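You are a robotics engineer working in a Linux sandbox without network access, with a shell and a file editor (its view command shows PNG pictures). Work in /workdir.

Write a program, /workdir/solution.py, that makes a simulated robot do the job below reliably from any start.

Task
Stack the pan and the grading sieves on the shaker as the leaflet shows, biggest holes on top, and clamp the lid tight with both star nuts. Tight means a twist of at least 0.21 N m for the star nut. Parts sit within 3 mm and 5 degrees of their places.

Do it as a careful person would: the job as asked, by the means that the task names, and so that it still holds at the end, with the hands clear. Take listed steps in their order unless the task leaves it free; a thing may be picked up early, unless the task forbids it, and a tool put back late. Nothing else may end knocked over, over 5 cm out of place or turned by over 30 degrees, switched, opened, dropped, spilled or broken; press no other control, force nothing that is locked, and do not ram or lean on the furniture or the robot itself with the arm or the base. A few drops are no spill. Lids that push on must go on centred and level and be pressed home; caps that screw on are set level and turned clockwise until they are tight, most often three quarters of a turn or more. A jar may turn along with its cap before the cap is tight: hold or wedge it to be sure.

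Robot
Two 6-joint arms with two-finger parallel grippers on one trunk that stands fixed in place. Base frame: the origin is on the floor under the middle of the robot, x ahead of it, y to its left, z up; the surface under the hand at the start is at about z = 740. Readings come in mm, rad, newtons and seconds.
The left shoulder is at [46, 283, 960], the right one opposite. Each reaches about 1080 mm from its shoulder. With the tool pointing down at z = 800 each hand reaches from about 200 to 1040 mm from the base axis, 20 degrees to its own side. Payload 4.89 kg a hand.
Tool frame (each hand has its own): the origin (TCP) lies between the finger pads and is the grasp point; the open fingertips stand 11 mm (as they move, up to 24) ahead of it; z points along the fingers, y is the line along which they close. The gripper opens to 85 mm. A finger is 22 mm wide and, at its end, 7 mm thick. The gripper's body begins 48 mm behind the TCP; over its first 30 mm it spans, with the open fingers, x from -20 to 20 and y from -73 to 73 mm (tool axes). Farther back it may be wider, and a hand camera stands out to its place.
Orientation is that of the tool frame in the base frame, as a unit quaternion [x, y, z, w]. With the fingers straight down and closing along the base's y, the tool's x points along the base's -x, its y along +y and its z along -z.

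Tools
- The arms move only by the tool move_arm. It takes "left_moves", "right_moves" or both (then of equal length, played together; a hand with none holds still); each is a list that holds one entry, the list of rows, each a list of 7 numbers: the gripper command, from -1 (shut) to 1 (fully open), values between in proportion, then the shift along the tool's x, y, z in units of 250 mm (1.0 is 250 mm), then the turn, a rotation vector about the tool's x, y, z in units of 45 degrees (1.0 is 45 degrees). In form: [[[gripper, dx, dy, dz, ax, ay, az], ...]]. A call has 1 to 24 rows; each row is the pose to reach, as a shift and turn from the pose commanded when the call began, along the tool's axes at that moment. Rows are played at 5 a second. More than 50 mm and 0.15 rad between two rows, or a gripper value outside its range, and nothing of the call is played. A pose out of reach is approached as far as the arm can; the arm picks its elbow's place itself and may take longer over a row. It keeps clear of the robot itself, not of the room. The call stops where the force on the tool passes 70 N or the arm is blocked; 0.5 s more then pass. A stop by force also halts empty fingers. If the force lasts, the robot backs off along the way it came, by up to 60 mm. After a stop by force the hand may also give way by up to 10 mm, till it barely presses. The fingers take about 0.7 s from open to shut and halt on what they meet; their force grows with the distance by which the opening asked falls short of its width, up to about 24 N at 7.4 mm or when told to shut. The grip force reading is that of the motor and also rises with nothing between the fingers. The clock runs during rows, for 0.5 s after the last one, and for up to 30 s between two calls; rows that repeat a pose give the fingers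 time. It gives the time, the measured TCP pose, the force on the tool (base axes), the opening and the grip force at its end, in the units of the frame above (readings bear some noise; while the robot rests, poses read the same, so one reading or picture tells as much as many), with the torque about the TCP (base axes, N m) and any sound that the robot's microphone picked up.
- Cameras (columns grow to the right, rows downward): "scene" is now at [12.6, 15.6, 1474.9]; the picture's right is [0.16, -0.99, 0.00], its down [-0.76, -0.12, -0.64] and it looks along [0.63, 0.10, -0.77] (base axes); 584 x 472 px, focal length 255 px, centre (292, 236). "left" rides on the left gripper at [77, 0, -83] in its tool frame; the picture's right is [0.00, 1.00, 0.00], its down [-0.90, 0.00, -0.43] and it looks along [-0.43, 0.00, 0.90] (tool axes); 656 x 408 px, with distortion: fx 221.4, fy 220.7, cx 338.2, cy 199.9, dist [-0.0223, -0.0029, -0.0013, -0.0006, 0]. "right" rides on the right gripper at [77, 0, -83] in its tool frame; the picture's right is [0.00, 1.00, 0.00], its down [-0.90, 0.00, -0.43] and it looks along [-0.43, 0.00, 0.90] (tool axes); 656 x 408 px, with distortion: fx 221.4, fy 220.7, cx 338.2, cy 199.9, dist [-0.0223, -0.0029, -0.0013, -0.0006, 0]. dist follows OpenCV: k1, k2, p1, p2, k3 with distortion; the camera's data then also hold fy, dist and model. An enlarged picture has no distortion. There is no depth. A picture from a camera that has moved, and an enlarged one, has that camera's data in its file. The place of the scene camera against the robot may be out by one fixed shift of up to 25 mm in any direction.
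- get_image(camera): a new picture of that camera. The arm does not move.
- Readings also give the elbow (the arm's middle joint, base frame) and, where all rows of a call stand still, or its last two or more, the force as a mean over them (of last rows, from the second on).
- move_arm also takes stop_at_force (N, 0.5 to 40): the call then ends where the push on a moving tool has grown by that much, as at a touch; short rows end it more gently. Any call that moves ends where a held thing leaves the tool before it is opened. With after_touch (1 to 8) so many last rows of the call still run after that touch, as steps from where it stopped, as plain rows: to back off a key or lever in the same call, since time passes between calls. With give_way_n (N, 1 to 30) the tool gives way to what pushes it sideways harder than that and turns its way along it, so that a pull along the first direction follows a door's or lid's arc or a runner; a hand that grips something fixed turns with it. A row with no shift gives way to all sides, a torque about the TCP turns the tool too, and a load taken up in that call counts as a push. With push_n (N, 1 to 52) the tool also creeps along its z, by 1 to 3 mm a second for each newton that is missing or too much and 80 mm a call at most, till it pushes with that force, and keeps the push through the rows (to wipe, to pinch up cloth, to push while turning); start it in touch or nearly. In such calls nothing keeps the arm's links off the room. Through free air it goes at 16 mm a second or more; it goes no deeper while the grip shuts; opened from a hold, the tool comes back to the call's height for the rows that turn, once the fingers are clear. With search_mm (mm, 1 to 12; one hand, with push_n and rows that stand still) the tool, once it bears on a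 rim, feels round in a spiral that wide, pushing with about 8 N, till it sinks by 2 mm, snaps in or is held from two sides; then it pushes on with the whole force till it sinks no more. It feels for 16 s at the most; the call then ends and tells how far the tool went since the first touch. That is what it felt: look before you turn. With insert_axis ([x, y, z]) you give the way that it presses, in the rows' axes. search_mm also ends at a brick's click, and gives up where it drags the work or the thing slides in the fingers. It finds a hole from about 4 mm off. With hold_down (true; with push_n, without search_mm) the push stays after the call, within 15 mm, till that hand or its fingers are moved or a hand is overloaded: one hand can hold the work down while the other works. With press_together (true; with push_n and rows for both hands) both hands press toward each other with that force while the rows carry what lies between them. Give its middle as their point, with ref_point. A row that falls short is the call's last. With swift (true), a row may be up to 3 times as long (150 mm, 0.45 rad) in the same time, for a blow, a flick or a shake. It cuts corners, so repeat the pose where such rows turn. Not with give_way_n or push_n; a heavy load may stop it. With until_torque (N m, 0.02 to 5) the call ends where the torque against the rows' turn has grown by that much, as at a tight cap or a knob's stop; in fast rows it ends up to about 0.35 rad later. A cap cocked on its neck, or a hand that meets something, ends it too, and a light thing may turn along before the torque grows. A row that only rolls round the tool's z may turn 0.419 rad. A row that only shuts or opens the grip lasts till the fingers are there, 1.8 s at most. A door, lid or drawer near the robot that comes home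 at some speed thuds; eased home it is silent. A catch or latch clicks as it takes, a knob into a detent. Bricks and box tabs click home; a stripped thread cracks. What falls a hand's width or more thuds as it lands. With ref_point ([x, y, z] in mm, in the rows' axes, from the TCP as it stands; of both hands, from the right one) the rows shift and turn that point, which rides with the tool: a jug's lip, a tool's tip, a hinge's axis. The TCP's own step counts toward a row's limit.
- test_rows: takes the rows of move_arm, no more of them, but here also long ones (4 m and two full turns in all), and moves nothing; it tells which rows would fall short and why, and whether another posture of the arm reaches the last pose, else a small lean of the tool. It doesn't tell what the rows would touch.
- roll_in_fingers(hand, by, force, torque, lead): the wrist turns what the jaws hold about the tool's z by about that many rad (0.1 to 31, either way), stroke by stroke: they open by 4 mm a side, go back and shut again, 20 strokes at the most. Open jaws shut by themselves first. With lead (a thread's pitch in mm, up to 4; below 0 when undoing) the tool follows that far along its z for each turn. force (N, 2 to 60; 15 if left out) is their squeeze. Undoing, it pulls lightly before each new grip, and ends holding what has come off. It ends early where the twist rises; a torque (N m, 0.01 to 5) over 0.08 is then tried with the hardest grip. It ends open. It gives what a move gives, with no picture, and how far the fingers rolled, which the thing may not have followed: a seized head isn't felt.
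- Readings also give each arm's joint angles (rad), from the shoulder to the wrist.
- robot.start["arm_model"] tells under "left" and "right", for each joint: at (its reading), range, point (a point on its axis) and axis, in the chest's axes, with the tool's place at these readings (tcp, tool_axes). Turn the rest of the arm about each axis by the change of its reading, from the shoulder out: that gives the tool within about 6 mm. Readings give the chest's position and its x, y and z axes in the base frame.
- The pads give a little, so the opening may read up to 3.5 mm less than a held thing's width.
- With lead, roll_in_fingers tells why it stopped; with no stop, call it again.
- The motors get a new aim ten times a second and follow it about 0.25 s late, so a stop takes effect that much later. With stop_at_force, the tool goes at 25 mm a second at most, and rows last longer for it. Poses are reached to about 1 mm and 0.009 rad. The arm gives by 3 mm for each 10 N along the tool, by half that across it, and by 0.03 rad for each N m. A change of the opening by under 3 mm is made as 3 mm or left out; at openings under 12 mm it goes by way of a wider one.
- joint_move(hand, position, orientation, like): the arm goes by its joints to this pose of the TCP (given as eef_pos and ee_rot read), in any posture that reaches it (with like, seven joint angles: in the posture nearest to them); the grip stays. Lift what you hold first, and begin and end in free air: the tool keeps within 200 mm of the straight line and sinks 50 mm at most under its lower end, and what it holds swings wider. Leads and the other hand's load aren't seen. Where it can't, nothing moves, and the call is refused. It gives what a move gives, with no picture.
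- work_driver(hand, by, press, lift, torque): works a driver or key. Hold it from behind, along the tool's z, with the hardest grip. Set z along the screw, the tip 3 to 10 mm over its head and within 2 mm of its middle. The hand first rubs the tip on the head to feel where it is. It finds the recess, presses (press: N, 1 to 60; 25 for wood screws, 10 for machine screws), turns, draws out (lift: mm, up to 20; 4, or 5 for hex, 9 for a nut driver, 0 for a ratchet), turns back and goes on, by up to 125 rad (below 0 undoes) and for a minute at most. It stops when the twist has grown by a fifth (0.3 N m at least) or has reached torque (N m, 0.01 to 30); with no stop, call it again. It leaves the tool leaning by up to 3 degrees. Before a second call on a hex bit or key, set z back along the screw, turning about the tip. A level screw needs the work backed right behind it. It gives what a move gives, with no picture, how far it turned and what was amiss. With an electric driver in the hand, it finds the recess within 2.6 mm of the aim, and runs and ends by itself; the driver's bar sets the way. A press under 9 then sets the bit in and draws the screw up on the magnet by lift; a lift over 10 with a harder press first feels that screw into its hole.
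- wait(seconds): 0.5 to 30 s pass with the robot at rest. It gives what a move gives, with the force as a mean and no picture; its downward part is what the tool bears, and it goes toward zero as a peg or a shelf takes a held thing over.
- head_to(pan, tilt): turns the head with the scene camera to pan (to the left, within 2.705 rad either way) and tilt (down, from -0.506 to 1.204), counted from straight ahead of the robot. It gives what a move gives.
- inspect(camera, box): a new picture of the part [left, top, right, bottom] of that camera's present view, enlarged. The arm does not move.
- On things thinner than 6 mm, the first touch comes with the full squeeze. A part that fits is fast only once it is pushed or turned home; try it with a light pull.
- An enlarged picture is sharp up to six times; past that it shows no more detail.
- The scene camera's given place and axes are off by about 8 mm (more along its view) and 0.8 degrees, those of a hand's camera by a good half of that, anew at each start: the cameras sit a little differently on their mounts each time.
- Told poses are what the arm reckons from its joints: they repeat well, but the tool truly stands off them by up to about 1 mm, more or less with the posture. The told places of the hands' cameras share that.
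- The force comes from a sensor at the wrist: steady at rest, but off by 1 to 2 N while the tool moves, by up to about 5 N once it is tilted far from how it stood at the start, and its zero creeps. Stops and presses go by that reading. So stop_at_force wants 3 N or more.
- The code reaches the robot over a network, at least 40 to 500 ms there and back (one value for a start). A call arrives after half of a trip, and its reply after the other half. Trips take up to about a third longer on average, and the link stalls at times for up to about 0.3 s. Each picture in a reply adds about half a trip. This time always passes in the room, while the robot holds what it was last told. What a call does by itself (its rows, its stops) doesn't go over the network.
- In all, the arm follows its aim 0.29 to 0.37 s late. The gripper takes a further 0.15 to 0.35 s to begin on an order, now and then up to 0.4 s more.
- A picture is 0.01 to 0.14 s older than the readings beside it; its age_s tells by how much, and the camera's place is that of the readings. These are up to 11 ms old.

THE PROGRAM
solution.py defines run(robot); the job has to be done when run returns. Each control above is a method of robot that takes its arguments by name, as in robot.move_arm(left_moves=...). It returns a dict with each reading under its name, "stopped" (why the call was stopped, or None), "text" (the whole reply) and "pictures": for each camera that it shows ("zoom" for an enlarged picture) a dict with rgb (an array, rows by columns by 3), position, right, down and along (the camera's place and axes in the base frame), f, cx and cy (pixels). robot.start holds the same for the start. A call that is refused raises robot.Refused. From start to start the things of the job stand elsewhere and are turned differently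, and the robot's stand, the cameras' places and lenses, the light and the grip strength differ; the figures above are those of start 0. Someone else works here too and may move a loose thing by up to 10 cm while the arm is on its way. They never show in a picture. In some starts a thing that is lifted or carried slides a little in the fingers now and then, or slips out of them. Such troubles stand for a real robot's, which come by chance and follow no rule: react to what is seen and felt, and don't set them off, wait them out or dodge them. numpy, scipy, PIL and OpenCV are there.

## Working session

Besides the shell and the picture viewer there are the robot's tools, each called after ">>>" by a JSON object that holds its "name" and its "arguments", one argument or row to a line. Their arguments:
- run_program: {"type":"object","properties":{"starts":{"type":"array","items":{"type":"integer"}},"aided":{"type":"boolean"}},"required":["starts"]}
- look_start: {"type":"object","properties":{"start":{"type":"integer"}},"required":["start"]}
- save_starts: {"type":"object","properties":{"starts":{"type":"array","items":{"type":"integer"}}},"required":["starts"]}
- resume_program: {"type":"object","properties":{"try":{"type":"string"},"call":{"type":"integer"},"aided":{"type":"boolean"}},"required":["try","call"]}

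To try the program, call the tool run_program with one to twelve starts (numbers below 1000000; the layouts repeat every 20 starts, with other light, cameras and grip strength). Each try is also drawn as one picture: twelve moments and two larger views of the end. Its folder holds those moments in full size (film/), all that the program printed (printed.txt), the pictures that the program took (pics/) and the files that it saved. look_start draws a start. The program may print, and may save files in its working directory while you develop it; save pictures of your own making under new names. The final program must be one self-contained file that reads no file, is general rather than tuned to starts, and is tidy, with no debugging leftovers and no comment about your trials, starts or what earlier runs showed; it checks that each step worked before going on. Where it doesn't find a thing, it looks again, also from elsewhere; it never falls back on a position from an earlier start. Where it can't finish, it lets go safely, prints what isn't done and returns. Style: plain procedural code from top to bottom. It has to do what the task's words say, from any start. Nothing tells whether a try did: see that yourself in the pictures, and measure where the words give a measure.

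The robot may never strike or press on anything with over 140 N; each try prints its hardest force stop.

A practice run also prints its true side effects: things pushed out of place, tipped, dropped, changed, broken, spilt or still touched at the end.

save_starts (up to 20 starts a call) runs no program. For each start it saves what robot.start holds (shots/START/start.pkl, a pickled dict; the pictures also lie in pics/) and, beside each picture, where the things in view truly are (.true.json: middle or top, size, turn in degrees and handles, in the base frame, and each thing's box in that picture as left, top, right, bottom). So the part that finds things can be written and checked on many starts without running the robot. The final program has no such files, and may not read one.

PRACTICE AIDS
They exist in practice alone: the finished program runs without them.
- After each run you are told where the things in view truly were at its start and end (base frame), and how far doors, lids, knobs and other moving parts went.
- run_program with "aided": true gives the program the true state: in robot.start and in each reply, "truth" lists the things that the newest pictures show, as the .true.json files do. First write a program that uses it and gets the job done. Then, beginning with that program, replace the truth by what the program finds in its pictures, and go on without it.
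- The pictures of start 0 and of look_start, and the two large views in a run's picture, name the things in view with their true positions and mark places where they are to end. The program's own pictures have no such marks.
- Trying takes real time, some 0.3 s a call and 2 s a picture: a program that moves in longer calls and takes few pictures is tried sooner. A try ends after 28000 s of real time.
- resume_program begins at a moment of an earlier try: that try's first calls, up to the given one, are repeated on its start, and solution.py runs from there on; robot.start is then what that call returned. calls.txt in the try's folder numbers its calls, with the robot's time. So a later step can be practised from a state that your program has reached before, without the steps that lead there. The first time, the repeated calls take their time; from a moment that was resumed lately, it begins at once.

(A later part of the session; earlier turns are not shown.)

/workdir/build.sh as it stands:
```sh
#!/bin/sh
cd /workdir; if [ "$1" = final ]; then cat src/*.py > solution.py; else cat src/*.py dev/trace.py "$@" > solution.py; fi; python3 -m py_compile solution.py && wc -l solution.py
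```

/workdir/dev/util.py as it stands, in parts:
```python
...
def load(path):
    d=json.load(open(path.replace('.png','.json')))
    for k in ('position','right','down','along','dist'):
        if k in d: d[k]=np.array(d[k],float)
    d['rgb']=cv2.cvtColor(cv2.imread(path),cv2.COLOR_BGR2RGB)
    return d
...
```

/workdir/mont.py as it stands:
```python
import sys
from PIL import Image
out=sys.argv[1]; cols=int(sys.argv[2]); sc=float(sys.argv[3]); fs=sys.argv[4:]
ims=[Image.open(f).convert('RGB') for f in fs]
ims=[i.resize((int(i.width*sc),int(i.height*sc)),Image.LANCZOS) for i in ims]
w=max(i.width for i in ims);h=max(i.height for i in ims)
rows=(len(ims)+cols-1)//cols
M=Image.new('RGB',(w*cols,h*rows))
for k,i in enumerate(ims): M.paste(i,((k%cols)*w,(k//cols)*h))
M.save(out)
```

```bash
cd /workdir && cat src/30_vision.py src/35_spot.py
```

```text
# ---------------------------------------------------------------- pictures

def told_camera(picture):
    axes = np.column_stack([picture["right"], picture["down"], picture["along"]])
    return pose(picture["position"], Rotation.from_matrix(axes).as_rotvec())


def make_view(picture, camera):
    return {"rgb": np.ascontiguousarray(picture["rgb"], np.uint8), "camera": camera,
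            "focal": np.array([picture["f"], picture.get("fy", picture["f"])]),
            "centre": np.array([picture["cx"], picture["cy"]]) - 0.5,
            "dist": picture.get("dist"), "edges": {}}


def project(view, points):
    """Pixels of points in the base frame; far outside the picture for points out of sight."""
    local = (points - view["camera"][:3, 3]) @ view["camera"][:3, :3]
    flat = local[..., :2] / np.maximum(local[..., 2:], 1e-3)
    if view["dist"] is not None:
        k1, k2, p1, p2, k3 = view["dist"]
        x, y = flat[..., 0], flat[..., 1]
        r2 = x * x + y * y
        gain = 1 + r2 * (k1 + r2 * (k2 + r2 * k3))
        bent = np.stack([x * gain + 2 * p1 * x * y + p2 * (r2 + 2 * x * x),
                         y * gain + 2 * p2 * x * y + p1 * (r2 + 2 * y * y)], -1)
        flat = np.where(r2[..., None] < 5, bent, flat)
    return flat * view["focal"] + view["centre"]


def in_picture(view, pixels, border=0):
    size = np.array(view["rgb"].shape[1::-1]) - 1
    return ((pixels >= border) & (pixels <= size - border)).all(-1)


def sample(image, pixels):
    grid = np.clip(pixels, -9, 9999).astype(np.float32).reshape(-1, pixels.shape[-2], 2)
    values = cv2.remap(image, grid, None, cv2.INTER_LINEAR)
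    return values.reshape(pixels.shape[:-1] + image.shape[2:])


def pixels_per_mm(view, point):
    return view["focal"][0] / max((point - view["camera"][:3, 3]) @ view["camera"][:3, 2], 20)


def behind_hand(view, points):
    """Which of the points the fingers or the gripper's body hide from the hand's camera."""
    hidden = np.zeros(points.shape[:-1], bool)
    if "tool" not in view:
        return hidden
    local = (points - view["tool"][:3, 3]) @ view["tool"][:3, :3]
    eye = relative(view["tool"], view["camera"])[:3, 3]
    for x, tips in ((19, -12), (12, 25), (0, 25), (-12, 25)):
        share = (eye[0] - x) / np.maximum(eye[0] - local[..., 0], 1e-6)
        crossing = eye + share[..., None] * (local - eye)
        outward, z = np.abs(crossing[..., 1]) - view["width"] / 2, crossing[..., 2]
        finger = (z < tips) & (outward > -1) & (outward < 9 + 0.55 * (25 - z))
        hidden |= (share < 1) & (finger | (z < -49))
    return hidden


def edge_field(view, blur):
    """Per pixel: the colour gradient's doubled direction, faded out where it is weak, and its size."""
    if blur not in view["edges"]:
        smooth = cv2.GaussianBlur(np.sqrt(view["rgb"].astype(np.float32) + 8), (0, 0), blur)
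        gx, gy = cv2.Sobel(smooth, -1, 1, 0), cv2.Sobel(smooth, -1, 0, 1)
        xx, yy, xy = (gx * gx).sum(2), (gy * gy).sum(2), (gx * gy).sum(2)
        size = np.sqrt(xx + yy) + 1e-6
        fade = 1 / (size * (size + 2.5 * np.median(size)))
        view["edges"][blur] = np.dstack([(xx - yy) * fade, 2 * xy * fade, size])
    return view["edges"][blur]


def edge_match(field, normals):
    """From -1 to 1: how well sampled edges run across the given normals."""
    nx, ny = normals[..., 0], normals[..., 1]
    return field[..., 0] * (nx * nx - ny * ny) + field[..., 1] * 2 * nx * ny


# ---------------------------------------------------------------- outlines and their fit
# An outline is an array N x 2 x 3: points on a part's edges, each with a near neighbour.

def circle(radius, z, count, middle=(0, 0), lobes=0.0):
    angle = np.linspace(0, 2 * np.pi, count, endpoint=False)[:, None] + (0, 0.002)
    radius = radius * (1 + lobes * np.cos(6 * angle))
    return np.stack([middle[0] + radius * np.cos(angle), middle[1] + radius * np.sin(angle),
                     np.full_like(angle, z)], -1)


def rectangle(half, z, spacing):
    corners = np.array([(x * half[0], y * half[1], z) for x, y in ((1, 1), (-1, 1), (-1, -1), (1, -1))])
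    sides = []
    for first, last in zip(corners, np.roll(corners, -1, 0)):
        share = np.linspace(0.07, 0.93, max(12, int(length(last - first) / spacing)))[:, None] + (0, 0.001)
        sides.append(first + share[..., None] * (last - first))
    return np.concatenate(sides)


def nut_contour(eye):
    """The contours of a nut's star and hub, seen from any side."""
    rings = np.stack([circle(radius, z, 132, lobes=LOBES) for radius, z in STAR_PROFILE])
    outward = np.cross(rings[:-1, :, 1] - rings[:-1, :, 0], np.diff(rings[:, :, 0], axis=0))
    shows = (outward * (eye - rings[:-1, :, 0])).sum(-1) > 0
    edges = [rings[1:-1][shows[1:] != shows[:-1]], circle(HUB_RADII[1], 0, 80)]
    if eye[2] < -0.3 * length(eye):
        edges.append(circle(HUB_RADII[0], 0, 36))
    for ring, height in ((circle(HUB_RADII[1], 0, 132), 6), (rings[2], 10)):
        aside = np.cross(unit((ring[:, 0] - eye) * (1, 1, 0)), eye)[:, 2]
        line = np.linspace(1, height, int(2 * height * length(unit(eye)[:2])))[:, None] + (0, 0.01)
        edges += [ring[index, 0] + line[..., None] * (0, 0, 1) for index in (aside.argmin(), aside.argmax())]
    edges = np.concatenate(edges)
    rays = edges[:, :1] + np.arange(1, 32)[:, None] * unit(eye - edges[:, :1])
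    radius, z = length(rays[..., :2]), rays[..., 2]
    inside = (z < NUT_HEIGHT) & ((z > 0) & (radius < 9.4) | (z > STAR_PROFILE[0][1]) & (radius < 13.5))
    return edges[~inside.any(1)]


def outline_of(name, eye):
    """The edges of a thing that show from the point eye, given in the thing's frame."""
    if name == "shaker":
        rings = [circle(radius, SEAT_HEIGHT, 120) for radius in SEAT_RADII]
        for ring, outward in zip(rings, (-1, 1)):
            wall_shows = outward * ((eye[:2] - ring[:, 0, :2]) * ring[:, 0, :2]).sum(1) > 0
            ring[wall_shows, :, 2] = 0
        return np.concatenate(rings)
    if name == "post":
        across = POST_RADIUS * unit(np.array([-eye[1], eye[0], 0]))
        axis = (np.linspace(-22, -4, 14)[:, None] + (0, 0.01))[..., None] * (0, 0, 1)
        return np.concatenate([circle(POST_TIP_RADIUS, 0, 48), axis + across, axis - across])
    if name == "lid":
        disc = circle(LID_RADIUS, DISC_TOP, 70)
        holes = [circle(HOLE_RADIUS, BAR_TOP, 30, (x, 0)) for x in (POST_Y, -POST_Y)]
        return np.concatenate([rectangle(BAR_HALF, BAR_TOP, 4), disc[np.abs(disc[:, 0, 1]) > 20]] + holes)
    if name == "toppled nut":
        return nut_contour(eye)
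    if name in NUTS:
        return np.concatenate([circle(*STAR_PROFILE[-2], 132, lobes=LOBES), circle(*STAR_PROFILE[-1], 66, lobes=LOBES)])
    rim = [circle(RIM_RADII[0], SIEVE_HEIGHT - 0.5, 110), circle(RIM_RADII[1], SIEVE_HEIGHT, 110)]
    ledge = np.concatenate([circle(radius, LEDGE_HEIGHT, 110) for radius in LEDGE_RADII])
    at_rim = ledge[:, 0] + (eye - ledge[:, 0]) * (SIEVE_HEIGHT - LEDGE_HEIGHT) / max(eye[2] - LEDGE_HEIGHT, 1)
    shoulder = circle(RIM_RADII[1], SEAT_HEIGHT, 110)
    facing = ((eye[:2] - shoulder[:, 0, :2]) * unit(shoulder[:, 0, :2])).sum(1)
    return np.concatenate(rim + [ledge[length(at_rim[:, :2]) < RIM_RADII[0] - 2], shoulder[facing > 0.08 * eye[2]]])


def drawn(view, outline, frame):
    """Pixels and unit normals of an outline at a pose, or at each of a stack of poses."""
    pixels = project(view, placed(frame, outline[:, 0]))
    along = unit(project(view, placed(frame, outline[:, 1])) - pixels)
    return pixels, along[..., ::-1] * (1, -1)


def unhidden(view, outline, frame):
    points = placed(frame, outline[:, 0])
    return outline[in_picture(view, project(view, points), 4) & ~behind_hand(view, points)]


def nearest_edges(view, pixels, normals, reach):
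    """The best edge within reach pixels along each normal, and which points have one."""
    steps = np.linspace(-reach, reach, int(8 * reach) + 1)
    field = sample(edge_field(view, 1.2), pixels[:, None] + steps[:, None] * normals[:, None])
    match = edge_match(field, normals[:, None])
    size = ndimage.gaussian_filter1d(field[..., 2], 2, axis=1, mode="nearest")
    peak = (size == ndimage.maximum_filter1d(size, 3, axis=1)) & (match > 0.3)
    peak[:, [0, -1]] = False
    best = (peak * match * np.exp(-(steps / reach) ** 2)).argmax(1)
    return pixels + steps[best, None] * normals, peak.any(1)


def search_outline(view, outline, frames_at, spread, blurs):
    """Evolve a crowd of parameter sets, from blurred edges to sharp ones; gives the best set."""
    rng = np.random.default_rng(0)
    crowd = rng.normal(size=(4000, 6)) * spread * rng.uniform(0.1, 1.3, (4000, 1))
    for blur in np.repeat(blurs, 4):
        pixels, normals = drawn(view, outline, frames_at(crowd))
        score = edge_match(sample(edge_field(view, blur), pixels), normals).mean(1)
        score -= 0.003 * ((crowd / spread) ** 2).sum(1)
        elite = crowd[np.argsort(-score)[:40]]
        a, b, c = elite[rng.integers(40, size=(3, 500))]
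        children = a + (b - c) * rng.uniform(0, 0.8, (500, 1)) + rng.normal(size=(500, 6)) * spread * 0.02
        crowd = np.vstack([elite, children])
    return elite[0]


def fit_thing(view, name, guess, spread, pivot=None):
    """Pose of a thing near a guess, and the share of its outline that lies on edges.

    spread tells how far it may have shifted along and turned about the axes of pivot.
    """
    outline = outline_of(name, relative(guess, view["camera"])[:3, 3])
    pivot = guess if pivot is None else pivot
    spread, rest = np.maximum(spread, 1e-3), relative(pivot, guess)

    def frames_at(x):
        return pivot @ pose(x[..., :3], x[..., 3:]) @ rest

    shown = unhidden(view, outline, guess)
    if len(shown) < 0.3 * len(outline):
        return guess, 0.0
    coarse = min(0.06 * length(outline[:, 0, :2]).max(), 1.2) * pixels_per_mm(view, guess[:3, 3])
    x = search_outline(view, shown, frames_at, spread, np.geomspace(max(coarse, 1.5), 1.5, 4).round(1))
    outline = outline_of(name, relative(frames_at(x), view["camera"])[:3, 3])
    shown = unhidden(view, outline, frames_at(x))
    if len(shown) < 0.3 * len(outline):
        return guess, 0.0
    for reach in (4, 3, 2.5):
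        pixels, normals = drawn(view, shown, frames_at(x))
        edges, found = nearest_edges(view, pixels, normals, reach)

        def misfit(x):
            gaps = ((project(view, placed(frames_at(x), shown[:, 0])) - edges) * normals).sum(1)
            return np.concatenate([gaps[found], 1.5 * x / spread])

        x = least_squares(misfit, x, x_scale=spread, loss="soft_l1", f_scale=0.6).x
    return frames_at(x), (np.abs(misfit(x)[:-6]) < 1.3).sum() / len(shown)


def line_of_sight(view, frame):
    """A pose at the frame's origin whose z points to the camera."""
    return pose(frame[:3, 3], lean_to(unit(view["camera"][:3, 3] - frame[:3, 3])))


# ---------------------------------------------------------------- spotting things by colour
# A look is a set of rings around a thing's axis: (colour, height, from radius, to radius, weight).
# A weight below zero counts against the colour; "edge" stands for edges that run along the ring.

LOOKS = {
    "shaker": (("dim", 47, 50, 55, 1), ("edge", 47, 46, 59, 1), ("grey", 47, 0, 42, 1),
               ("dim", 47, 0, 42, -2), ("grey", 47, 61, 66, 2), ("dim", 47, 61, 66, -1)),
    "pan": (("edge", 34, 48, 54, 1.5), ("grey", 12, 0, 30, 1), ("black", 12, 0, 45, -3),
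            ("black", 28, 48, 52, -1.5), ("coloured", 34, 36, 62, -8), ("wood", 12, 68, 80, 0.5)),
    "lid": (("grey", 22, 26, 42, 1), ("black", 34, 0, 9, 1), ("black", 22, 30, 60, -3),
            ("edge", 9, 49, 55, 0.5), ("wood", 22, 68, 80, 0.7)),
    "black sieve": (("black", 22, 48, 52, 1.5), ("edge", 34, 48, 54, 0.5), ("wood", 22, 70, 80, 0.7)),
    **dict.fromkeys(NUTS, (("black", 13, 0, 12, 1), ("dim", 13, 10, 15, 2), ("black", 13, 23, 32, -4),
                           ("edge", 13, 13, 19, 1), ("coloured", 13, 0, 30, -2), ("wood", 13, 23, 40, 0.2))),
    "toppled nut": (("black", 13, 0, 16, 0.7), ("dim", 13, 0, 15, 1), ("black", 13, 23, 30, -3),
                    ("edge", 13, 12, 19, 1), ("grey", 13, 0, 12, -0.5)),
    **{colour + " sieve": ((colour, 22, 48, 52, 1), (colour, 22, 0, 22, -1), (colour, 22, 72, 80, -1))
       for colour in ("blue", "green", "yellow", "red")}}


def ramp(values, low, high):
    return np.clip((values - low) / (high - low), 0, 1)


def colours_of(view):
    """Maps from 0 to 1 for each colour, judged against the wood of the table in the same picture."""
    if "colours" not in view:
        logs = np.log(cv2.GaussianBlur(view["rgb"].astype(np.float32), (0, 0), 0.6) + 10)
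        a, b = logs[..., 0] - logs[..., 1], logs[..., 1] - logs[..., 2]
        woody = (np.abs(a - 0.27) < 0.17) & (np.abs(b - 0.52) < 0.25) & (logs[..., 0] > 4.6)
        wood = np.median(logs[woody], 0) if woody.mean() > 0.05 else np.log(np.float32([185, 145, 90]))
        a, b = a - wood[0] + wood[1], b - wood[1] + wood[2]
        maps = {"blue": ramp(a, -0.3, -0.5) * ramp(b, -0.55, -0.75),
                "green": ramp(a, -0.35, -0.55) * ramp(b, -0.35, -0.15),
                "yellow": ramp(b - 1.3 * a, 0.2, 0.55) * ramp(a, -0.35, -0.2),
                "red": ramp(a, 0.45, 0.75)}
        maps["coloured"] = np.clip(sum(maps.values()), 0, 1)
        maps["black"] = ramp(logs.max(2) - wood[0], -0.6, -1.1) * (1 - maps["coloured"])
        maps["dim"] = ramp(logs.max(2) - wood[0], 0.0, -0.5)
        rest = 1 - maps["coloured"] - maps["black"]
        maps["grey"] = rest * ramp(a + b, -0.18, -0.36)
        maps["wood"] = rest - maps["grey"]
        view["colours"] = maps
    return view["colours"]


def spot(view, name, middle, reach):
    """Likely places of a thing within reach of middle and level with it: (score, place), best first."""
    steps = np.arange(-reach - 81, reach + 82, 3.0)
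    grid = np.stack(np.broadcast_arrays(middle[0] + steps[:, None], middle[1] + steps, middle[2]), -1)
    down, across = np.mgrid[-81:82:3, -81:82:3].astype(np.float32)
    radius, doubled = np.hypot(down, across), 2 * np.arctan2(down, across)
    shown = (in_picture(view, project(view, grid)) & ~behind_hand(view, grid)).astype(np.float32)
    score = (np.hypot(steps[:, None], steps) < reach).astype(np.float32)
    pixels = {height: project(view, grid + (0, 0, height)) for height in {ring[1] for ring in LOOKS[name]}}
    for colour, height, inner, outer, weight in LOOKS[name]:
        ring = ((radius >= inner) & (radius <= outer)).astype(np.float32)
        ring /= ring.sum()
        if colour == "edge":
            field = edge_field({"rgb": sample(view["rgb"], pixels[height]), "edges": {}}, 0.7)
            share = (cv2.filter2D(field[..., 0] * shown, -1, ring * np.cos(doubled))
                     + cv2.filter2D(field[..., 1] * shown, -1, ring * np.sin(doubled))) / 0.7
        else:
            share = cv2.filter2D(sample(colours_of(view)[colour], pixels[height]) * shown, -1, ring)
        share = np.clip(share / np.maximum(cv2.filter2D(shown, -1, ring), 0.6), 0.05, 1)
        score *= (share if weight > 0 else 1.05 - share) ** abs(weight)
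    score = 0.8 * score + 0.2 * cv2.GaussianBlur(score, (0, 0), 2)
    peaks = (score == ndimage.maximum_filter(score, 17 if "nut" in name else 45)) & (score > 0.1)
    order = np.argsort(-score[peaks])[:8]
    return list(zip(score[peaks][order], grid[peaks][order]))


def ring_name(view, place):
    """Which sieve's colour shows at a place; the pan has none of them."""
    scores = {name: max([0] + [score for score, _ in spot(view, name, place, 15)]) for name in STACK[1:-1]}
    return max(scores, key=scores.get) if max(scores.values()) > 0.18 else "pan"
```

```bash
cd /workdir && ./build.sh final && awk 'length>120' solution.py | wc -l && python3 - <<'E'
import ast,re
s=open('/workdir/solution.py').read(); t=ast.parse(s); names=[]
for n in t.body:
    if isinstance(n,ast.FunctionDef): names.append(n.name)
    if isinstance(n,ast.Assign): names+=[x.id for x in ast.walk(n.targets[0]) if isinstance(x,ast.Name)]
print('unused',[n for n in names if len(re.findall(r'\b'+n+r'\b',s))<2])
for f in ast.walk(t):
    if isinstance(f,ast.FunctionDef):
        ld={x.id for x in ast.walk(f) if isinstance(x,ast.Name) and isinstance(x.ctx,ast.Load)}
        st={x.id for x in ast.walk(f) if isinstance(x,ast.Name) and isinstance(x.ctx,ast.Store)}|{a.arg for a in f.args.args}
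        if st-ld-{'_'}: print(f.name,st-ld)
E
rm -rf /tmp/src_031; cp -r src /tmp/src_031
```

```text
1545 solution.py
0
unused []
```

>>> {"name": "run_program", "arguments": {
  "starts": [64,65,66,67,68,69,70,71,72,73,74,75]
}}

```text
start 64: the program ran to its end; ended at 633 s after 336 calls; force stops 0; side effects: none; picture: runs/031_start64/film.png
truly, at the start (base frame, mm): catch pan middle [608.0, -362.0, 757.0], turned -168.0 degrees; grading sieve middle [727.0, 261.0, 757.0], turned -25.0 degrees; grading sieve middle [588.0, -109.0, 757.0], turned 162.0 degrees; grading sieve middle [466.0, 397.0, 757.0], turned -127.0 degrees; grading sieve middle [888.0, -29.0, 757.0], turned 119.0 degrees; grading sieve middle [519.0, 132.0, 757.0], turned 95.0 degrees; clamp lid middle [751.0, 411.0, 760.0], turned -8.0 degrees; star nut middle [525.0, 2.0, 750.0], turned 108.0 degrees; star nut middle [764.0, 70.0, 750.0], turned -119.0 degrees
truly, at the end (base frame, mm): catch pan middle [670.0, 90.0, 801.0], turned -122.0 degrees; grading sieve middle [671.0, 90.0, 829.0], turned -10.0 degrees; grading sieve middle [670.0, 90.0, 857.0], turned -167.0 degrees; grading sieve middle [671.0, 90.0, 885.0], turned -173.0 degrees; grading sieve middle [671.0, 90.0, 913.0], turned 149.0 degrees; grading sieve middle [670.0, 90.0, 941.0], turned 79.0 degrees; clamp lid middle [670.0, 90.0, 973.0], turned -90.0 degrees; star nut middle [670.0, 20.0, 980.0], turned 43.0 degrees; star nut middle [670.0, 160.0, 980.0], turned -119.0 degrees
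The first nut holds 0.34 N m.
The second nut holds 0.34 N m.

start 65: the program ran to its end; ended at 613 s after 287 calls; force stops 0; side effects: none; picture: runs/031_start65/film.png
truly, at the start (base frame, mm): catch pan middle [523.0, -321.0, 757.0], turned 167.0 degrees; grading sieve middle [819.0, 61.0, 757.0], turned 155.0 degrees; grading sieve middle [479.0, -36.0, 757.0], turned -147.0 degrees; grading sieve middle [413.0, 343.0, 757.0], turned 166.0 degrees; grading sieve middle [682.0, -398.0, 757.0], turned -10.0 degrees; grading sieve middle [514.0, 183.0, 757.0], turned -71.0 degrees; clamp lid middle [704.0, 369.0, 760.0], turned 18.0 degrees; star nut middle [746.0, -121.0, 750.0], turned 139.0 degrees; star nut middle [817.0, -68.0, 750.0], turned 54.0 degrees
truly, at the end (base frame, mm): catch pan middle [670.0, 40.0, 801.0], turned -149.0 degrees; grading sieve middle [669.0, 39.0, 829.0], turned -159.0 degrees; grading sieve middle [669.0, 39.0, 857.0], turned -132.0 degrees; grading sieve middle [669.0, 40.0, 885.0], turned 122.0 degrees; grading sieve middle [670.0, 40.0, 913.0], turned 50.0 degrees; grading sieve middle [670.0, 40.0, 941.0], turned -72.0 degrees; clamp lid middle [670.0, 40.0, 973.0], turned 90.0 degrees; star nut middle [670.0, 110.0, 980.0], turned 89.0 degrees; star nut middle [670.0, -30.0, 980.0], turned 23.0 degrees
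The first nut holds 0.36 N m.
The second nut holds 0.43 N m.

start 66: the program ran to its end; ended at 691 s after 335 calls; force stops 0; side effects: none; picture: runs/031_start66/film.png
truly, at the start (base frame, mm): catch pan middle [480.0, -463.0, 757.0], turned -91.0 degrees; grading sieve middle [473.0, -63.0, 757.0], turned 77.0 degrees; grading sieve middle [494.0, -208.0, 757.0], turned -161.0 degrees; grading sieve middle [631.0, 327.0, 757.0], turned 174.0 degrees; grading sieve middle [802.0, -396.0, 757.0], turned 67.0 degrees; grading sieve middle [508.0, 84.0, 757.0], turned -82.0 degrees; clamp lid middle [772.0, 171.0, 760.0], turned 79.0 degrees; star nut middle [797.0, -277.0, 750.0], turned -1.0 degrees; star nut middle [625.0, -309.0, 750.0], turned 128.0 degrees
truly, at the end (base frame, mm): catch pan middle [670.0, -60.0, 801.0], turned -31.0 degrees; grading sieve middle [670.0, -61.0, 829.0], turned 95.0 degrees; grading sieve middle [670.0, -61.0, 857.0], turned -131.0 degrees; grading sieve middle [670.0, -60.0, 885.0], turned -156.0 degrees; grading sieve middle [670.0, -60.0, 913.0], turned 80.0 degrees; grading sieve middle [670.0, -60.0, 941.0], turned -81.0 degrees; clamp lid middle [670.0, -61.0, 973.0], turned 90.0 degrees; star nut middle [670.0, -130.0, 980.0], turned 156.0 degrees; star nut middle [670.0, 10.0, 980.0], turned 49.0 degrees
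The first nut holds 0.40 N m.
The second nut holds 0.47 N m.

start 67: the program ran to its end; ended at 604 s after 297 calls; force stops 0; side effects: none; picture: runs/031_start67/film.png
truly, at the start (base frame, mm): catch pan middle [550.0, -326.0, 757.0], turned -99.0 degrees; grading sieve middle [778.0, 208.0, 757.0], turned 83.0 degrees; grading sieve middle [568.0, -181.0, 757.0], turned -62.0 degrees; grading sieve middle [435.0, 418.0, 757.0], turned 42.0 degrees; grading sieve middle [784.0, -323.0, 757.0], turned -169.0 degrees; grading sieve middle [478.0, 6.0, 757.0], turned -4.0 degrees; clamp lid middle [591.0, 242.0, 760.0], turned 102.0 degrees; star nut middle [797.0, 50.0, 750.0], turned -107.0 degrees; star nut middle [779.0, -167.0, 750.0], turned -54.0 degrees
truly, at the end (base frame, mm): catch pan middle [670.0, 40.0, 801.0], turned -43.0 degrees; grading sieve middle [670.0, 40.0, 829.0], turned 115.0 degrees; grading sieve middle [670.0, 40.0, 857.0], turned -31.0 degrees; grading sieve middle [670.0, 40.0, 885.0], turned -17.0 degrees; grading sieve middle [670.0, 40.0, 913.0], turned 177.0 degrees; grading sieve middle [670.0, 40.0, 941.0], turned -34.0 degrees; clamp lid middle [670.0, 41.0, 973.0], turned 90.0 degrees; star nut middle [670.0, 110.0, 980.0], turned -156.0 degrees; star nut middle [670.0, -30.0, 980.0], turned -60.0 degrees
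The first nut holds 0.42 N m.
The second nut holds 0.38 N m.

start 68: the program ran to its end; ended at 702 s after 324 calls; force stops 0; side effects: none; picture: runs/031_start68/film.png
truly, at the start (base frame, mm): catch pan middle [564.0, -285.0, 757.0], turned 121.0 degrees; grading sieve middle [685.0, 283.0, 757.0], turned -144.0 degrees; grading sieve middle [724.0, -115.0, 757.0], turned 100.0 degrees; grading sieve middle [485.0, 481.0, 757.0], turned -18.0 degrees; grading sieve middle [818.0, -272.0, 757.0], turned -145.0 degrees; grading sieve middle [505.0, 267.0, 757.0], turned -140.0 degrees; clamp lid middle [761.0, 445.0, 760.0], turned -17.0 degrees; star nut middle [861.0, 37.0, 750.0], turned 147.0 degrees; star nut middle [776.0, 0.0, 750.0], turned 1.0 degrees
truly, at the end (base frame, mm): catch pan middle [670.0, 90.0, 801.0], turned 157.0 degrees; grading sieve middle [670.0, 90.0, 829.0], turned -173.0 degrees; grading sieve middle [669.0, 90.0, 857.0], turned 85.0 degrees; grading sieve middle [669.0, 90.0, 885.0], turned -61.0 degrees; grading sieve middle [669.0, 90.0, 913.0], turned -98.0 degrees; grading sieve middle [669.0, 90.0, 941.0], turned -170.0 degrees; clamp lid middle [669.0, 90.0, 973.0], turned -90.0 degrees; star nut middle [670.0, 20.0, 980.0], turned 134.0 degrees; star nut middle [670.0, 160.0, 980.0], turned -99.0 degrees
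The first nut holds 0.34 N m.
The second nut holds 0.41 N m.

start 69: the program ran to its end; ended at 613 s after 284 calls; force stops 0; side effects: none; picture: runs/031_start69/film.png
truly, at the start (base frame, mm): catch pan middle [622.0, -273.0, 757.0], turned 179.0 degrees; grading sieve middle [958.0, 105.0, 757.0], turned 13.0 degrees; grading sieve middle [655.0, -130.0, 757.0], turned -51.0 degrees; grading sieve middle [582.0, 470.0, 757.0], turned -62.0 degrees; grading sieve middle [963.0, -153.0, 757.0], turned -4.0 degrees; grading sieve middle [634.0, 281.0, 757.0], turned -148.0 degrees; clamp lid middle [834.0, 439.0, 760.0], turned 4.0 degrees; star nut middle [820.0, -57.0, 750.0], turned 166.0 degrees; star nut middle [764.0, -174.0, 750.0], turned 69.0 degrees
truly, at the end (base frame, mm): catch pan middle [770.0, 140.0, 801.0], turned -123.0 degrees; grading sieve middle [771.0, 140.0, 829.0], turned 27.0 degrees; grading sieve middle [770.0, 140.0, 857.0], turned -23.0 degrees; grading sieve middle [770.0, 141.0, 885.0], turned -108.0 degrees; grading sieve middle [771.0, 140.0, 913.0], turned -2.0 degrees; grading sieve middle [771.0, 140.0, 941.0], turned -162.0 degrees; clamp lid middle [771.0, 140.0, 973.0], turned 90.0 degrees; star nut middle [770.0, 70.0, 980.0], turned -142.0 degrees; star nut middle [770.0, 210.0, 980.0], turned 70.0 degrees
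The first nut holds 0.40 N m.
The second nut holds 0.48 N m.

start 70: the program ran to its end; ended at 572 s after 298 calls; force stops 1, the hardest at 70 N; side effects: none; picture: runs/031_start70/film.png
truly, at the start (base frame, mm): catch pan middle [502.0, -252.0, 757.0], turned 15.0 degrees; grading sieve middle [862.0, -77.0, 757.0], turned -142.0 degrees; grading sieve middle [482.0, -1.0, 757.0], turned 102.0 degrees; grading sieve middle [561.0, 388.0, 757.0], turned 28.0 degrees; grading sieve middle [909.0, -254.0, 757.0], turned 114.0 degrees; grading sieve middle [576.0, 155.0, 757.0], turned 74.0 degrees; clamp lid middle [867.0, 391.0, 760.0], turned -3.0 degrees; star nut middle [718.0, -77.0, 750.0], turned 145.0 degrees; star nut middle [630.0, -176.0, 750.0], turned 52.0 degrees
truly, at the end (base frame, mm): catch pan middle [771.0, 90.0, 801.0], turned 64.0 degrees; grading sieve middle [771.0, 90.0, 829.0], turned -121.0 degrees; grading sieve middle [772.0, 90.0, 857.0], turned 122.0 degrees; grading sieve middle [771.0, 90.0, 885.0], turned -12.0 degrees; grading sieve middle [772.0, 90.0, 913.0], turned 125.0 degrees; grading sieve middle [771.0, 90.0, 941.0], turned 63.0 degrees; clamp lid middle [771.0, 90.0, 973.0], turned -90.0 degrees; star nut middle [770.0, 160.0, 980.0], turned 51.0 degrees; star nut middle [770.0, 20.0, 980.0], turned 69.0 degrees
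The first nut holds 0.32 N m.
The second nut holds 0.36 N m.

start 71: the program ran to its end; ended at 591 s after 305 calls; force stops 0; side effects: none; picture: runs/031_start71/film.png
truly, at the start (base frame, mm): catch pan middle [608.0, -300.0, 757.0], turned -59.0 degrees; grading sieve middle [525.0, 100.0, 757.0], turned -27.0 degrees; grading sieve middle [538.0, -62.0, 757.0], turned 38.0 degrees; grading sieve middle [457.0, 365.0, 757.0], turned -175.0 degrees; grading sieve middle [799.0, -163.0, 757.0], turned -86.0 degrees; grading sieve middle [886.0, 147.0, 757.0], turned 177.0 degrees; clamp lid middle [773.0, 465.0, 760.0], turned 75.0 degrees; star nut middle [865.0, 12.0, 750.0], turned 149.0 degrees; star nut middle [646.0, -154.0, 750.0], turned 175.0 degrees
truly, at the end (base frame, mm): catch pan middle [720.0, 89.0, 801.0], turned -11.0 degrees; grading sieve middle [720.0, 89.0, 829.0], turned -41.0 degrees; grading sieve middle [720.0, 89.0, 857.0], turned 69.0 degrees; grading sieve middle [720.0, 89.0, 885.0], turned 141.0 degrees; grading sieve middle [720.0, 89.0, 913.0], turned -86.0 degrees; grading sieve middle [720.0, 89.0, 941.0], turned -125.0 degrees; clamp lid middle [720.0, 89.0, 973.0], turned 90.0 degrees; star nut middle [720.0, 20.0, 980.0], turned 137.0 degrees; star nut middle [720.0, 160.0, 980.0], turned 85.0 degrees
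The first nut holds 0.33 N m.
The second nut holds 0.32 N m.

start 72: the program ran to its end; ended at 958 s after 408 calls; force stops 0; side effects: none; picture: runs/031_start72/film.png
truly, at the start (base frame, mm): catch pan middle [670.0, -362.0, 757.0], turned -118.0 degrees; grading sieve middle [818.0, -24.0, 757.0], turned 39.0 degrees; grading sieve middle [506.0, 37.0, 757.0], turned -148.0 degrees; grading sieve middle [505.0, 379.0, 757.0], turned 63.0 degrees; grading sieve middle [514.0, -168.0, 757.0], turned 87.0 degrees; grading sieve middle [523.0, 239.0, 757.0], turned 91.0 degrees; clamp lid middle [714.0, 322.0, 760.0], turned 176.0 degrees; star nut middle [797.0, -245.0, 750.0], turned 123.0 degrees; star nut middle [621.0, -130.0, 750.0], turned -142.0 degrees
truly, at the end (base frame, mm): catch pan middle [670.0, 40.0, 801.0], turned -41.0 degrees; grading sieve middle [670.0, 39.0, 829.0], turned 15.0 degrees; grading sieve middle [670.0, 39.0, 857.0], turned -119.0 degrees; grading sieve middle [670.0, 40.0, 885.0], turned 18.0 degrees; grading sieve middle [670.0, 40.0, 913.0], turned 100.0 degrees; grading sieve middle [670.0, 40.0, 941.0], turned 120.0 degrees; clamp lid middle [669.0, 41.0, 973.0], turned 90.0 degrees; star nut middle [670.0, -30.0, 980.0], turned 162.0 degrees; star nut middle [670.0, 110.0, 980.0], turned 151.0 degrees
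The first nut holds 0.55 N m.
The second nut holds 0.48 N m.

start 73: the program ran to its end; ended at 666 s after 311 calls; force stops 0; side effects: none; picture: runs/031_start73/film.png
truly, at the start (base frame, mm): catch pan middle [611.0, -412.0, 757.0], turned 1.0 degrees; grading sieve middle [855.0, 204.0, 757.0], turned -123.0 degrees; grading sieve middle [563.0, -224.0, 757.0], turned 1.0 degrees; grading sieve middle [525.0, 256.0, 757.0], turned -80.0 degrees; grading sieve middle [908.0, -258.0, 757.0], turned -167.0 degrees; grading sieve middle [685.0, 168.0, 757.0], turned -19.0 degrees; clamp lid middle [826.0, 410.0, 760.0], turned -105.0 degrees; star nut middle [897.0, -21.0, 750.0], turned 113.0 degrees; star nut middle [633.0, -58.0, 750.0], turned -52.0 degrees
truly, at the end (base frame, mm): catch pan middle [770.0, -11.0, 801.0], turned 61.0 degrees; grading sieve middle [770.0, -11.0, 829.0], turned -110.0 degrees; grading sieve middle [771.0, -10.0, 857.0], turned 28.0 degrees; grading sieve middle [770.0, -11.0, 885.0], turned -126.0 degrees; grading sieve middle [770.0, -11.0, 913.0], turned -167.0 degrees; grading sieve middle [770.0, -11.0, 941.0], turned -49.0 degrees; clamp lid middle [770.0, -11.0, 973.0], turned -90.0 degrees; star nut middle [770.0, 60.0, 980.0], turned 114.0 degrees; star nut middle [770.0, -80.0, 980.0], turned -135.0 degrees
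The first nut holds 0.35 N m.
The second nut holds 0.45 N m.

start 74: the program ran to its end; ended at 575 s after 300 calls; force stops 0; side effects: none; picture: runs/031_start74/film.png
truly, at the start (base frame, mm): catch pan middle [713.0, -242.0, 757.0], turned -35.0 degrees; grading sieve middle [876.0, 353.0, 757.0], turned 163.0 degrees; grading sieve middle [582.0, -12.0, 757.0], turned -129.0 degrees; grading sieve middle [659.0, 459.0, 757.0], turned 7.0 degrees; grading sieve middle [980.0, -90.0, 757.0], turned -1.0 degrees; grading sieve middle [602.0, 179.0, 757.0], turned -38.0 degrees; clamp lid middle [842.0, 537.0, 760.0], turned -117.0 degrees; star nut middle [956.0, 156.0, 750.0], turned 172.0 degrees; star nut middle [851.0, -88.0, 750.0], turned -128.0 degrees
truly, at the end (base frame, mm): catch pan middle [770.0, 90.0, 801.0], turned 11.0 degrees; grading sieve middle [770.0, 90.0, 829.0], turned 178.0 degrees; grading sieve middle [770.0, 90.0, 857.0], turned -115.0 degrees; grading sieve middle [770.0, 90.0, 885.0], turned -39.0 degrees; grading sieve middle [770.0, 90.0, 913.0], turned 0.0 degrees; grading sieve middle [771.0, 90.0, 941.0], turned -9.0 degrees; clamp lid middle [770.0, 90.0, 973.0], turned -90.0 degrees; star nut middle [770.0, 160.0, 980.0], turned 87.0 degrees; star nut middle [770.0, 20.0, 980.0], turned -104.0 degrees
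The first nut holds 0.43 N m.
The second nut holds 0.44 N m.

start 75: the program ran to its end; ended at 651 s after 341 calls; force stops 0; side effects: none; picture: runs/031_start75/film.png
truly, at the start (base frame, mm): catch pan middle [526.0, -464.0, 757.0], turned 50.0 degrees; grading sieve middle [545.0, 253.0, 757.0], turned 88.0 degrees; grading sieve middle [580.0, -218.0, 757.0], turned 99.0 degrees; grading sieve middle [624.0, 420.0, 757.0], turned 90.0 degrees; grading sieve middle [826.0, -302.0, 757.0], turned 21.0 degrees; grading sieve middle [876.0, -94.0, 757.0], turned 117.0 degrees; clamp lid middle [743.0, 241.0, 760.0], turned -1.0 degrees; star nut middle [524.0, -26.0, 750.0], turned 140.0 degrees; star nut middle [752.0, -169.0, 750.0], turned 127.0 degrees
truly, at the end (base frame, mm): catch pan middle [670.0, -10.0, 801.0], turned 109.0 degrees; grading sieve middle [671.0, -11.0, 829.0], turned 60.0 degrees; grading sieve middle [670.0, -11.0, 857.0], turned 130.0 degrees; grading sieve middle [671.0, -11.0, 885.0], turned 48.0 degrees; grading sieve middle [670.0, -11.0, 913.0], turned 23.0 degrees; grading sieve middle [670.0, -10.0, 941.0], turned 117.0 degrees; clamp lid middle [670.0, -10.0, 973.0], turned -90.0 degrees; star nut middle [670.0, 60.0, 980.0], turned 69.0 degrees; star nut middle [670.0, -80.0, 980.0], turned 117.0 degrees
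The first nut holds 0.43 N m.
The second nut holds 0.51 N m.
```

```bash
cd /workdir && ls runs/031_start70; grep -v "move_arm$\|inspect$\|get_image$" runs/031_start70/calls.txt | head; cat dev/st.py; python3 - <<'E'
L=[l.split() for l in open('/workdir/runs/031_start70/calls.txt')]
t=0;o=[]
for l in L:
    if not l[0].isdigit(): continue
    o.append('%s%s:%.1f'%(l[0],l[3][0],float(l[1])-t) if l[3][0]=='m' else l[3][0].upper()); t=float(l[1])
print(' '.join(o))
E
cat runs/031_start70/pics/045_zoom.json 2>/dev/null | head -c 600
```

```text
calls.txt
film
film.png
pics
printed.txt
solution.py
import json,sys,re,numpy as np
d='/workdir/runs/'+sys.argv[1]; L=[json.loads(l) for l in open(d+'/log.jsonl')]
sh=np.array(re.findall(r'shaker <\[ *([-\d.]+) +([-\d.]+)',open(d+'/trace.txt').read())[0],float).round(-1)
for a in sys.argv[2:]:
  a,b=map(int,a.split('-'))
  for n in range(a,b+1):
    e=L[n]; r=e['r']; kw=e['kw']; s=''
    if e['name']=='move_arm':
        h='left' if 'left_moves' in kw else 'right'; s='%s %s %s F%s w%s %s'%(r['time_s'],h[0],(np.array(r[h+'_eef_pos'])-[*sh,0]).round(1).tolist(),r[h+'_ft_force'],r[h+'_width'],'STOP' if r['stopped'] else '')
    print(n,s or e['name'][:4],*['(%d,%d,%d t%d)'%(*(t['centre'][:2]-sh),t['centre'][2],t['tilt']) for t in r.get('truth',[]) if np.abs(t['centre'][:2]-sh).max()<30 and 'tilt' in t])
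1m:2.9 2m:2.7 I I 5m:3.4 I 7m:2.8 I 9m:3.8 I 11m:3.8 I G 14m:4.4 I 16m:4.1 I G 19m:5.0 20m:3.7 I 22m:2.8 I 24m:3.6 I 26m:3.9 I G 29m:4.4 I 31m:4.1 I G 34m:7.8 G I 37m:3.9 38m:2.3 39m:1.9 40m:1.9 41m:2.7 I 43m:2.5 I 45m:2.3 46m:2.1 I 48m:1.9 49m:1.3 50m:2.0 I 52m:1.7 53m:1.3 54m:3.1 I 56m:2.3 57m:1.3 I 59m:4.9 G I 62m:2.1 63m:2.5 64m:1.8 65m:1.9 66m:3.7 I 68m:2.5 I 70m:2.3 71m:3.1 I 73m:2.1 74m:1.3 I 76m:3.3 G I 79m:1.9 80m:2.5 81m:1.8 82m:1.9 83m:2.1 I 85m:2.5 I 87m:2.3 88m:3.0 I 90m:2.2 91m:1.2 I 93m:4.7 94m:2.5 G I 97m:1.8 98m:2.3 99m:1.9 100m:1.9 101m:2.5 I 103m:2.6 I 105m:2.2 106m:3.1 I 108m:2.5 109m:1.3 I 111m:4.3 112m:3.7 G I 115m:1.9 116m:2.5 117m:1.6 118m:1.9 119m:3.6 I 121m:2.5 I 123m:2.4 124m:2.8 I 126m:2.2 127m:1.3 I 129m:3.3 G I 132m:2.0 133m:2.5 134m:1.9 135m:1.9 136m:1.9 I 138m:2.6 I 140m:2.4 141m:3.1 I 143m:2.1 144m:1.3 I 146m:4.5 147m:3.5 G I 150m:1.7 151m:2.7 152m:1.9 153m:1.9 154m:3.9 I 156m:2.5 I 158m:1.8 159m:3.5 160m:3.3 I 162m:2.1 163m:1.2 I 165m:3.8 G I 168m:4.5 169m:2.3 170m:1.8 171m:1.9 172m:2.5 I I 175m:1.9 I 177m:2.0 178m:3.0 I 180m:2.1 181m:1.3 182m:3.3 183m:1.7 184m:4.0 185m:1.3 186m:1.3 187m:4.1 188m:1.9 189m:4.9 190m:4.5 191m:1.7 192m:4.5 193m:4.3 194m:2.5 195m:4.5 196m:4.0 197m:1.9 198m:3.7 199m:4.2 200m:1.6 201m:5.7 202m:4.1 203m:1.7 204m:3.1 205m:1.6 206m:1.5 I 208m:3.3 G I 211m:4.3 212m:2.2 213m:1.2 214m:1.9 215m:1.9 216m:1.4 G I 219m:4.4 G I 222m:4.5 223m:2.5 224m:1.9 225m:1.9 226m:3.2 I I 229m:2.0 I 231m:1.9 232m:3.4 I 234m:2.1 235m:1.3 236m:3.5 237m:1.8 238m:4.1 239m:1.3 240m:1.3 241m:4.5 242m:1.9 243m:4.4 244m:4.1 245m:2.1 246m:3.7 247m:4.1 248m:1.9 249m:4.1 250m:4.3 251m:1.7 252m:4.1 253m:4.3 254m:1.9 255m:4.1 256m:4.5 257m:1.8 258m:3.7 259m:4.3 260m:1.9 261m:1.6 262m:2.3 263m:1.9 264m:1.3 265m:1.3 266m:1.2 267m:1.9 268m:1.3 I 270m:2.3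 271m:1.3 272m:2.0 273m:1.3 274m:1.9 275m:1.3 276m:1.3 277m:1.3 278m:1.5 279m:1.3 280m:1.3 281m:1.3 282m:1.3 283m:1.3 284m:1.2 285m:1.9 286m:1.3 I 288m:3.7 289m:3.1 290m:1.3 291m:2.0 292m:1.3 293m:1.9 294m:1.3 295m:2.8 296m:1.3 I 298m:5.3
{"position": [525.8, -168.7, 928.0], "right": [0.7064, -0.7078, -0.0085], "down": [-0.6375, -0.6412, 0.4271], "along": [-0.3077, -0.2964, -0.9042], "f": 514.1, "cx": 184.8, "cy": 226.3, "age_s": 0.025}
```

View /workdir/runs/031_start70/film.png

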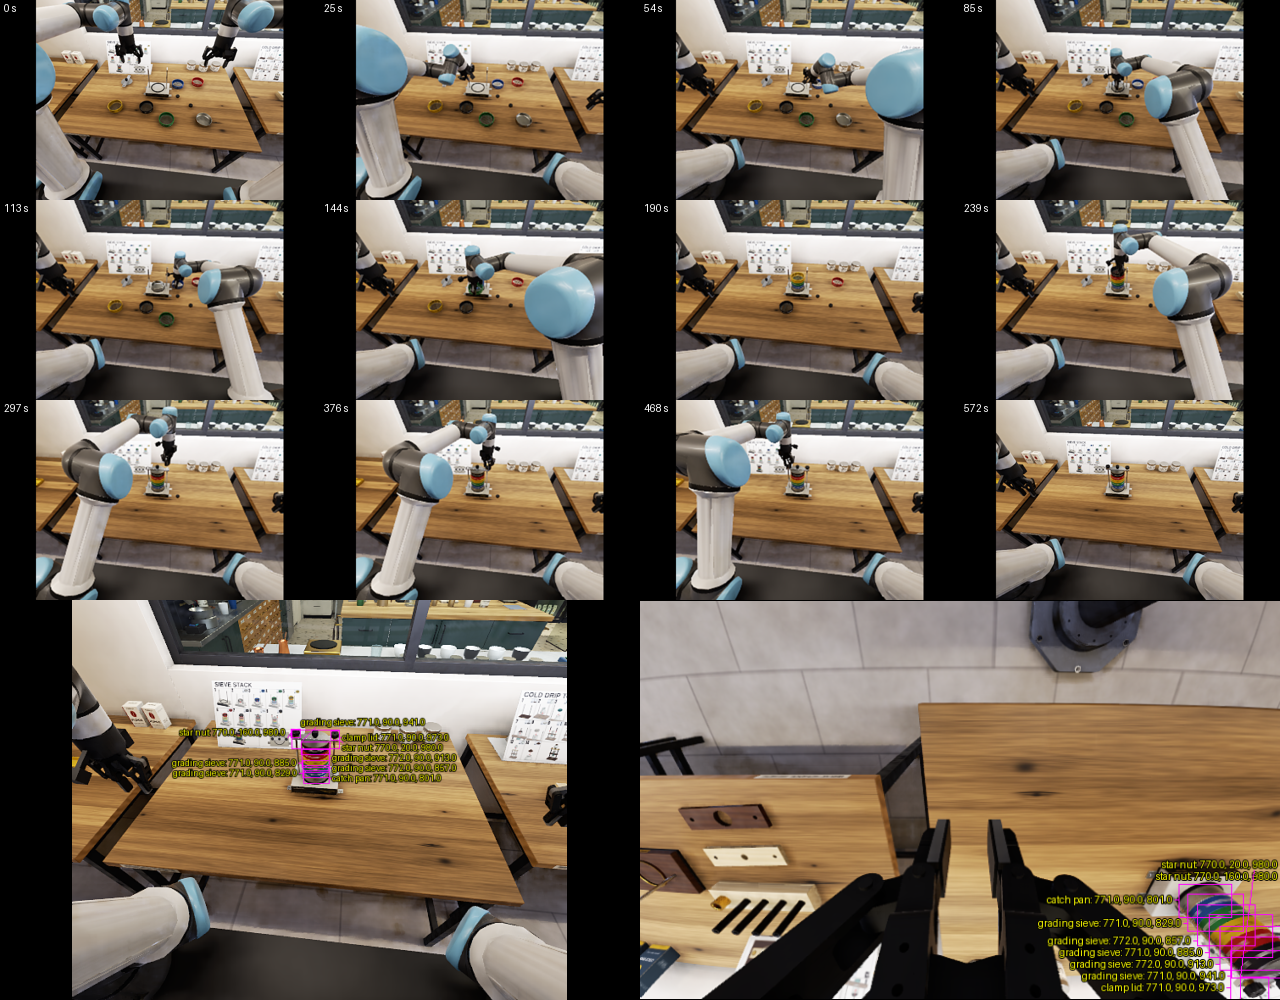

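```bash
cd /workdir/runs/031_start70/pics && for f in $(ls *.json | tail -14); do echo $f $(python3 -c "import json;d=json.load(open('$f'));print(d['position'],d['along'])"); done; python3 /workdir/mont.py /tmp/a.png 2 0.9 $(ls *.png | tail -13 | head -6); cd /workdir; cat > dev/x_read.py <<'E'
def run(robot):
    s = robot.start
    for a in ("left", "right"): print({k: v for k, v in s.items() if k.startswith(a) and "joint" not in k and "elbow" not in k})
    print(s["stopped"])
E
```

```text
244_zoom.json [760.6, 96.9, 1122.9] [0.0459, -0.4272, -0.903]
246_left.json [695.9, -6.3, 918.7] [0.1125, -0.4214, -0.8999]
247_zoom.json [695.9, -6.2, 918.7] [0.1126, -0.4214, -0.8999]
255_left.json [704.3, 0.4, 977.4] [0.0785, -0.4229, -0.9028]
256_zoom.json [704.3, 0.4, 977.4] [0.0786, -0.4229, -0.9028]
258_left.json [706.4, -1.4, 919.0] [0.0739, -0.4228, -0.9032]
259_zoom.json [706.3, -1.4, 919.1] [0.0739, -0.4228, -0.9032]
266_zoom.json [747.2, 226.2, 1108.2] [-0.2135, -0.3707, -0.9039]
267_zoom.json [747.2, 226.3, 1108.0] [-0.2136, -0.371, -0.9037]
269_zoom.json [806.2, 228.0, 1115.0] [-0.2058, -0.3838, -0.9002]
272_zoom.json [805.8, 226.3, 1094.3] [-0.2052, -0.3825, -0.9009]
312_zoom.json [791.2, 87.5, 1124.0] [-0.1219, 0.4082, -0.9047]
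330_zoom.json [697.5, 45.1, 1124.6] [0.4039, -0.1388, -0.9042]
341_zoom.json [817.8, 100.5, 1123.4] [-0.266, 0.3373, -0.9031]
```

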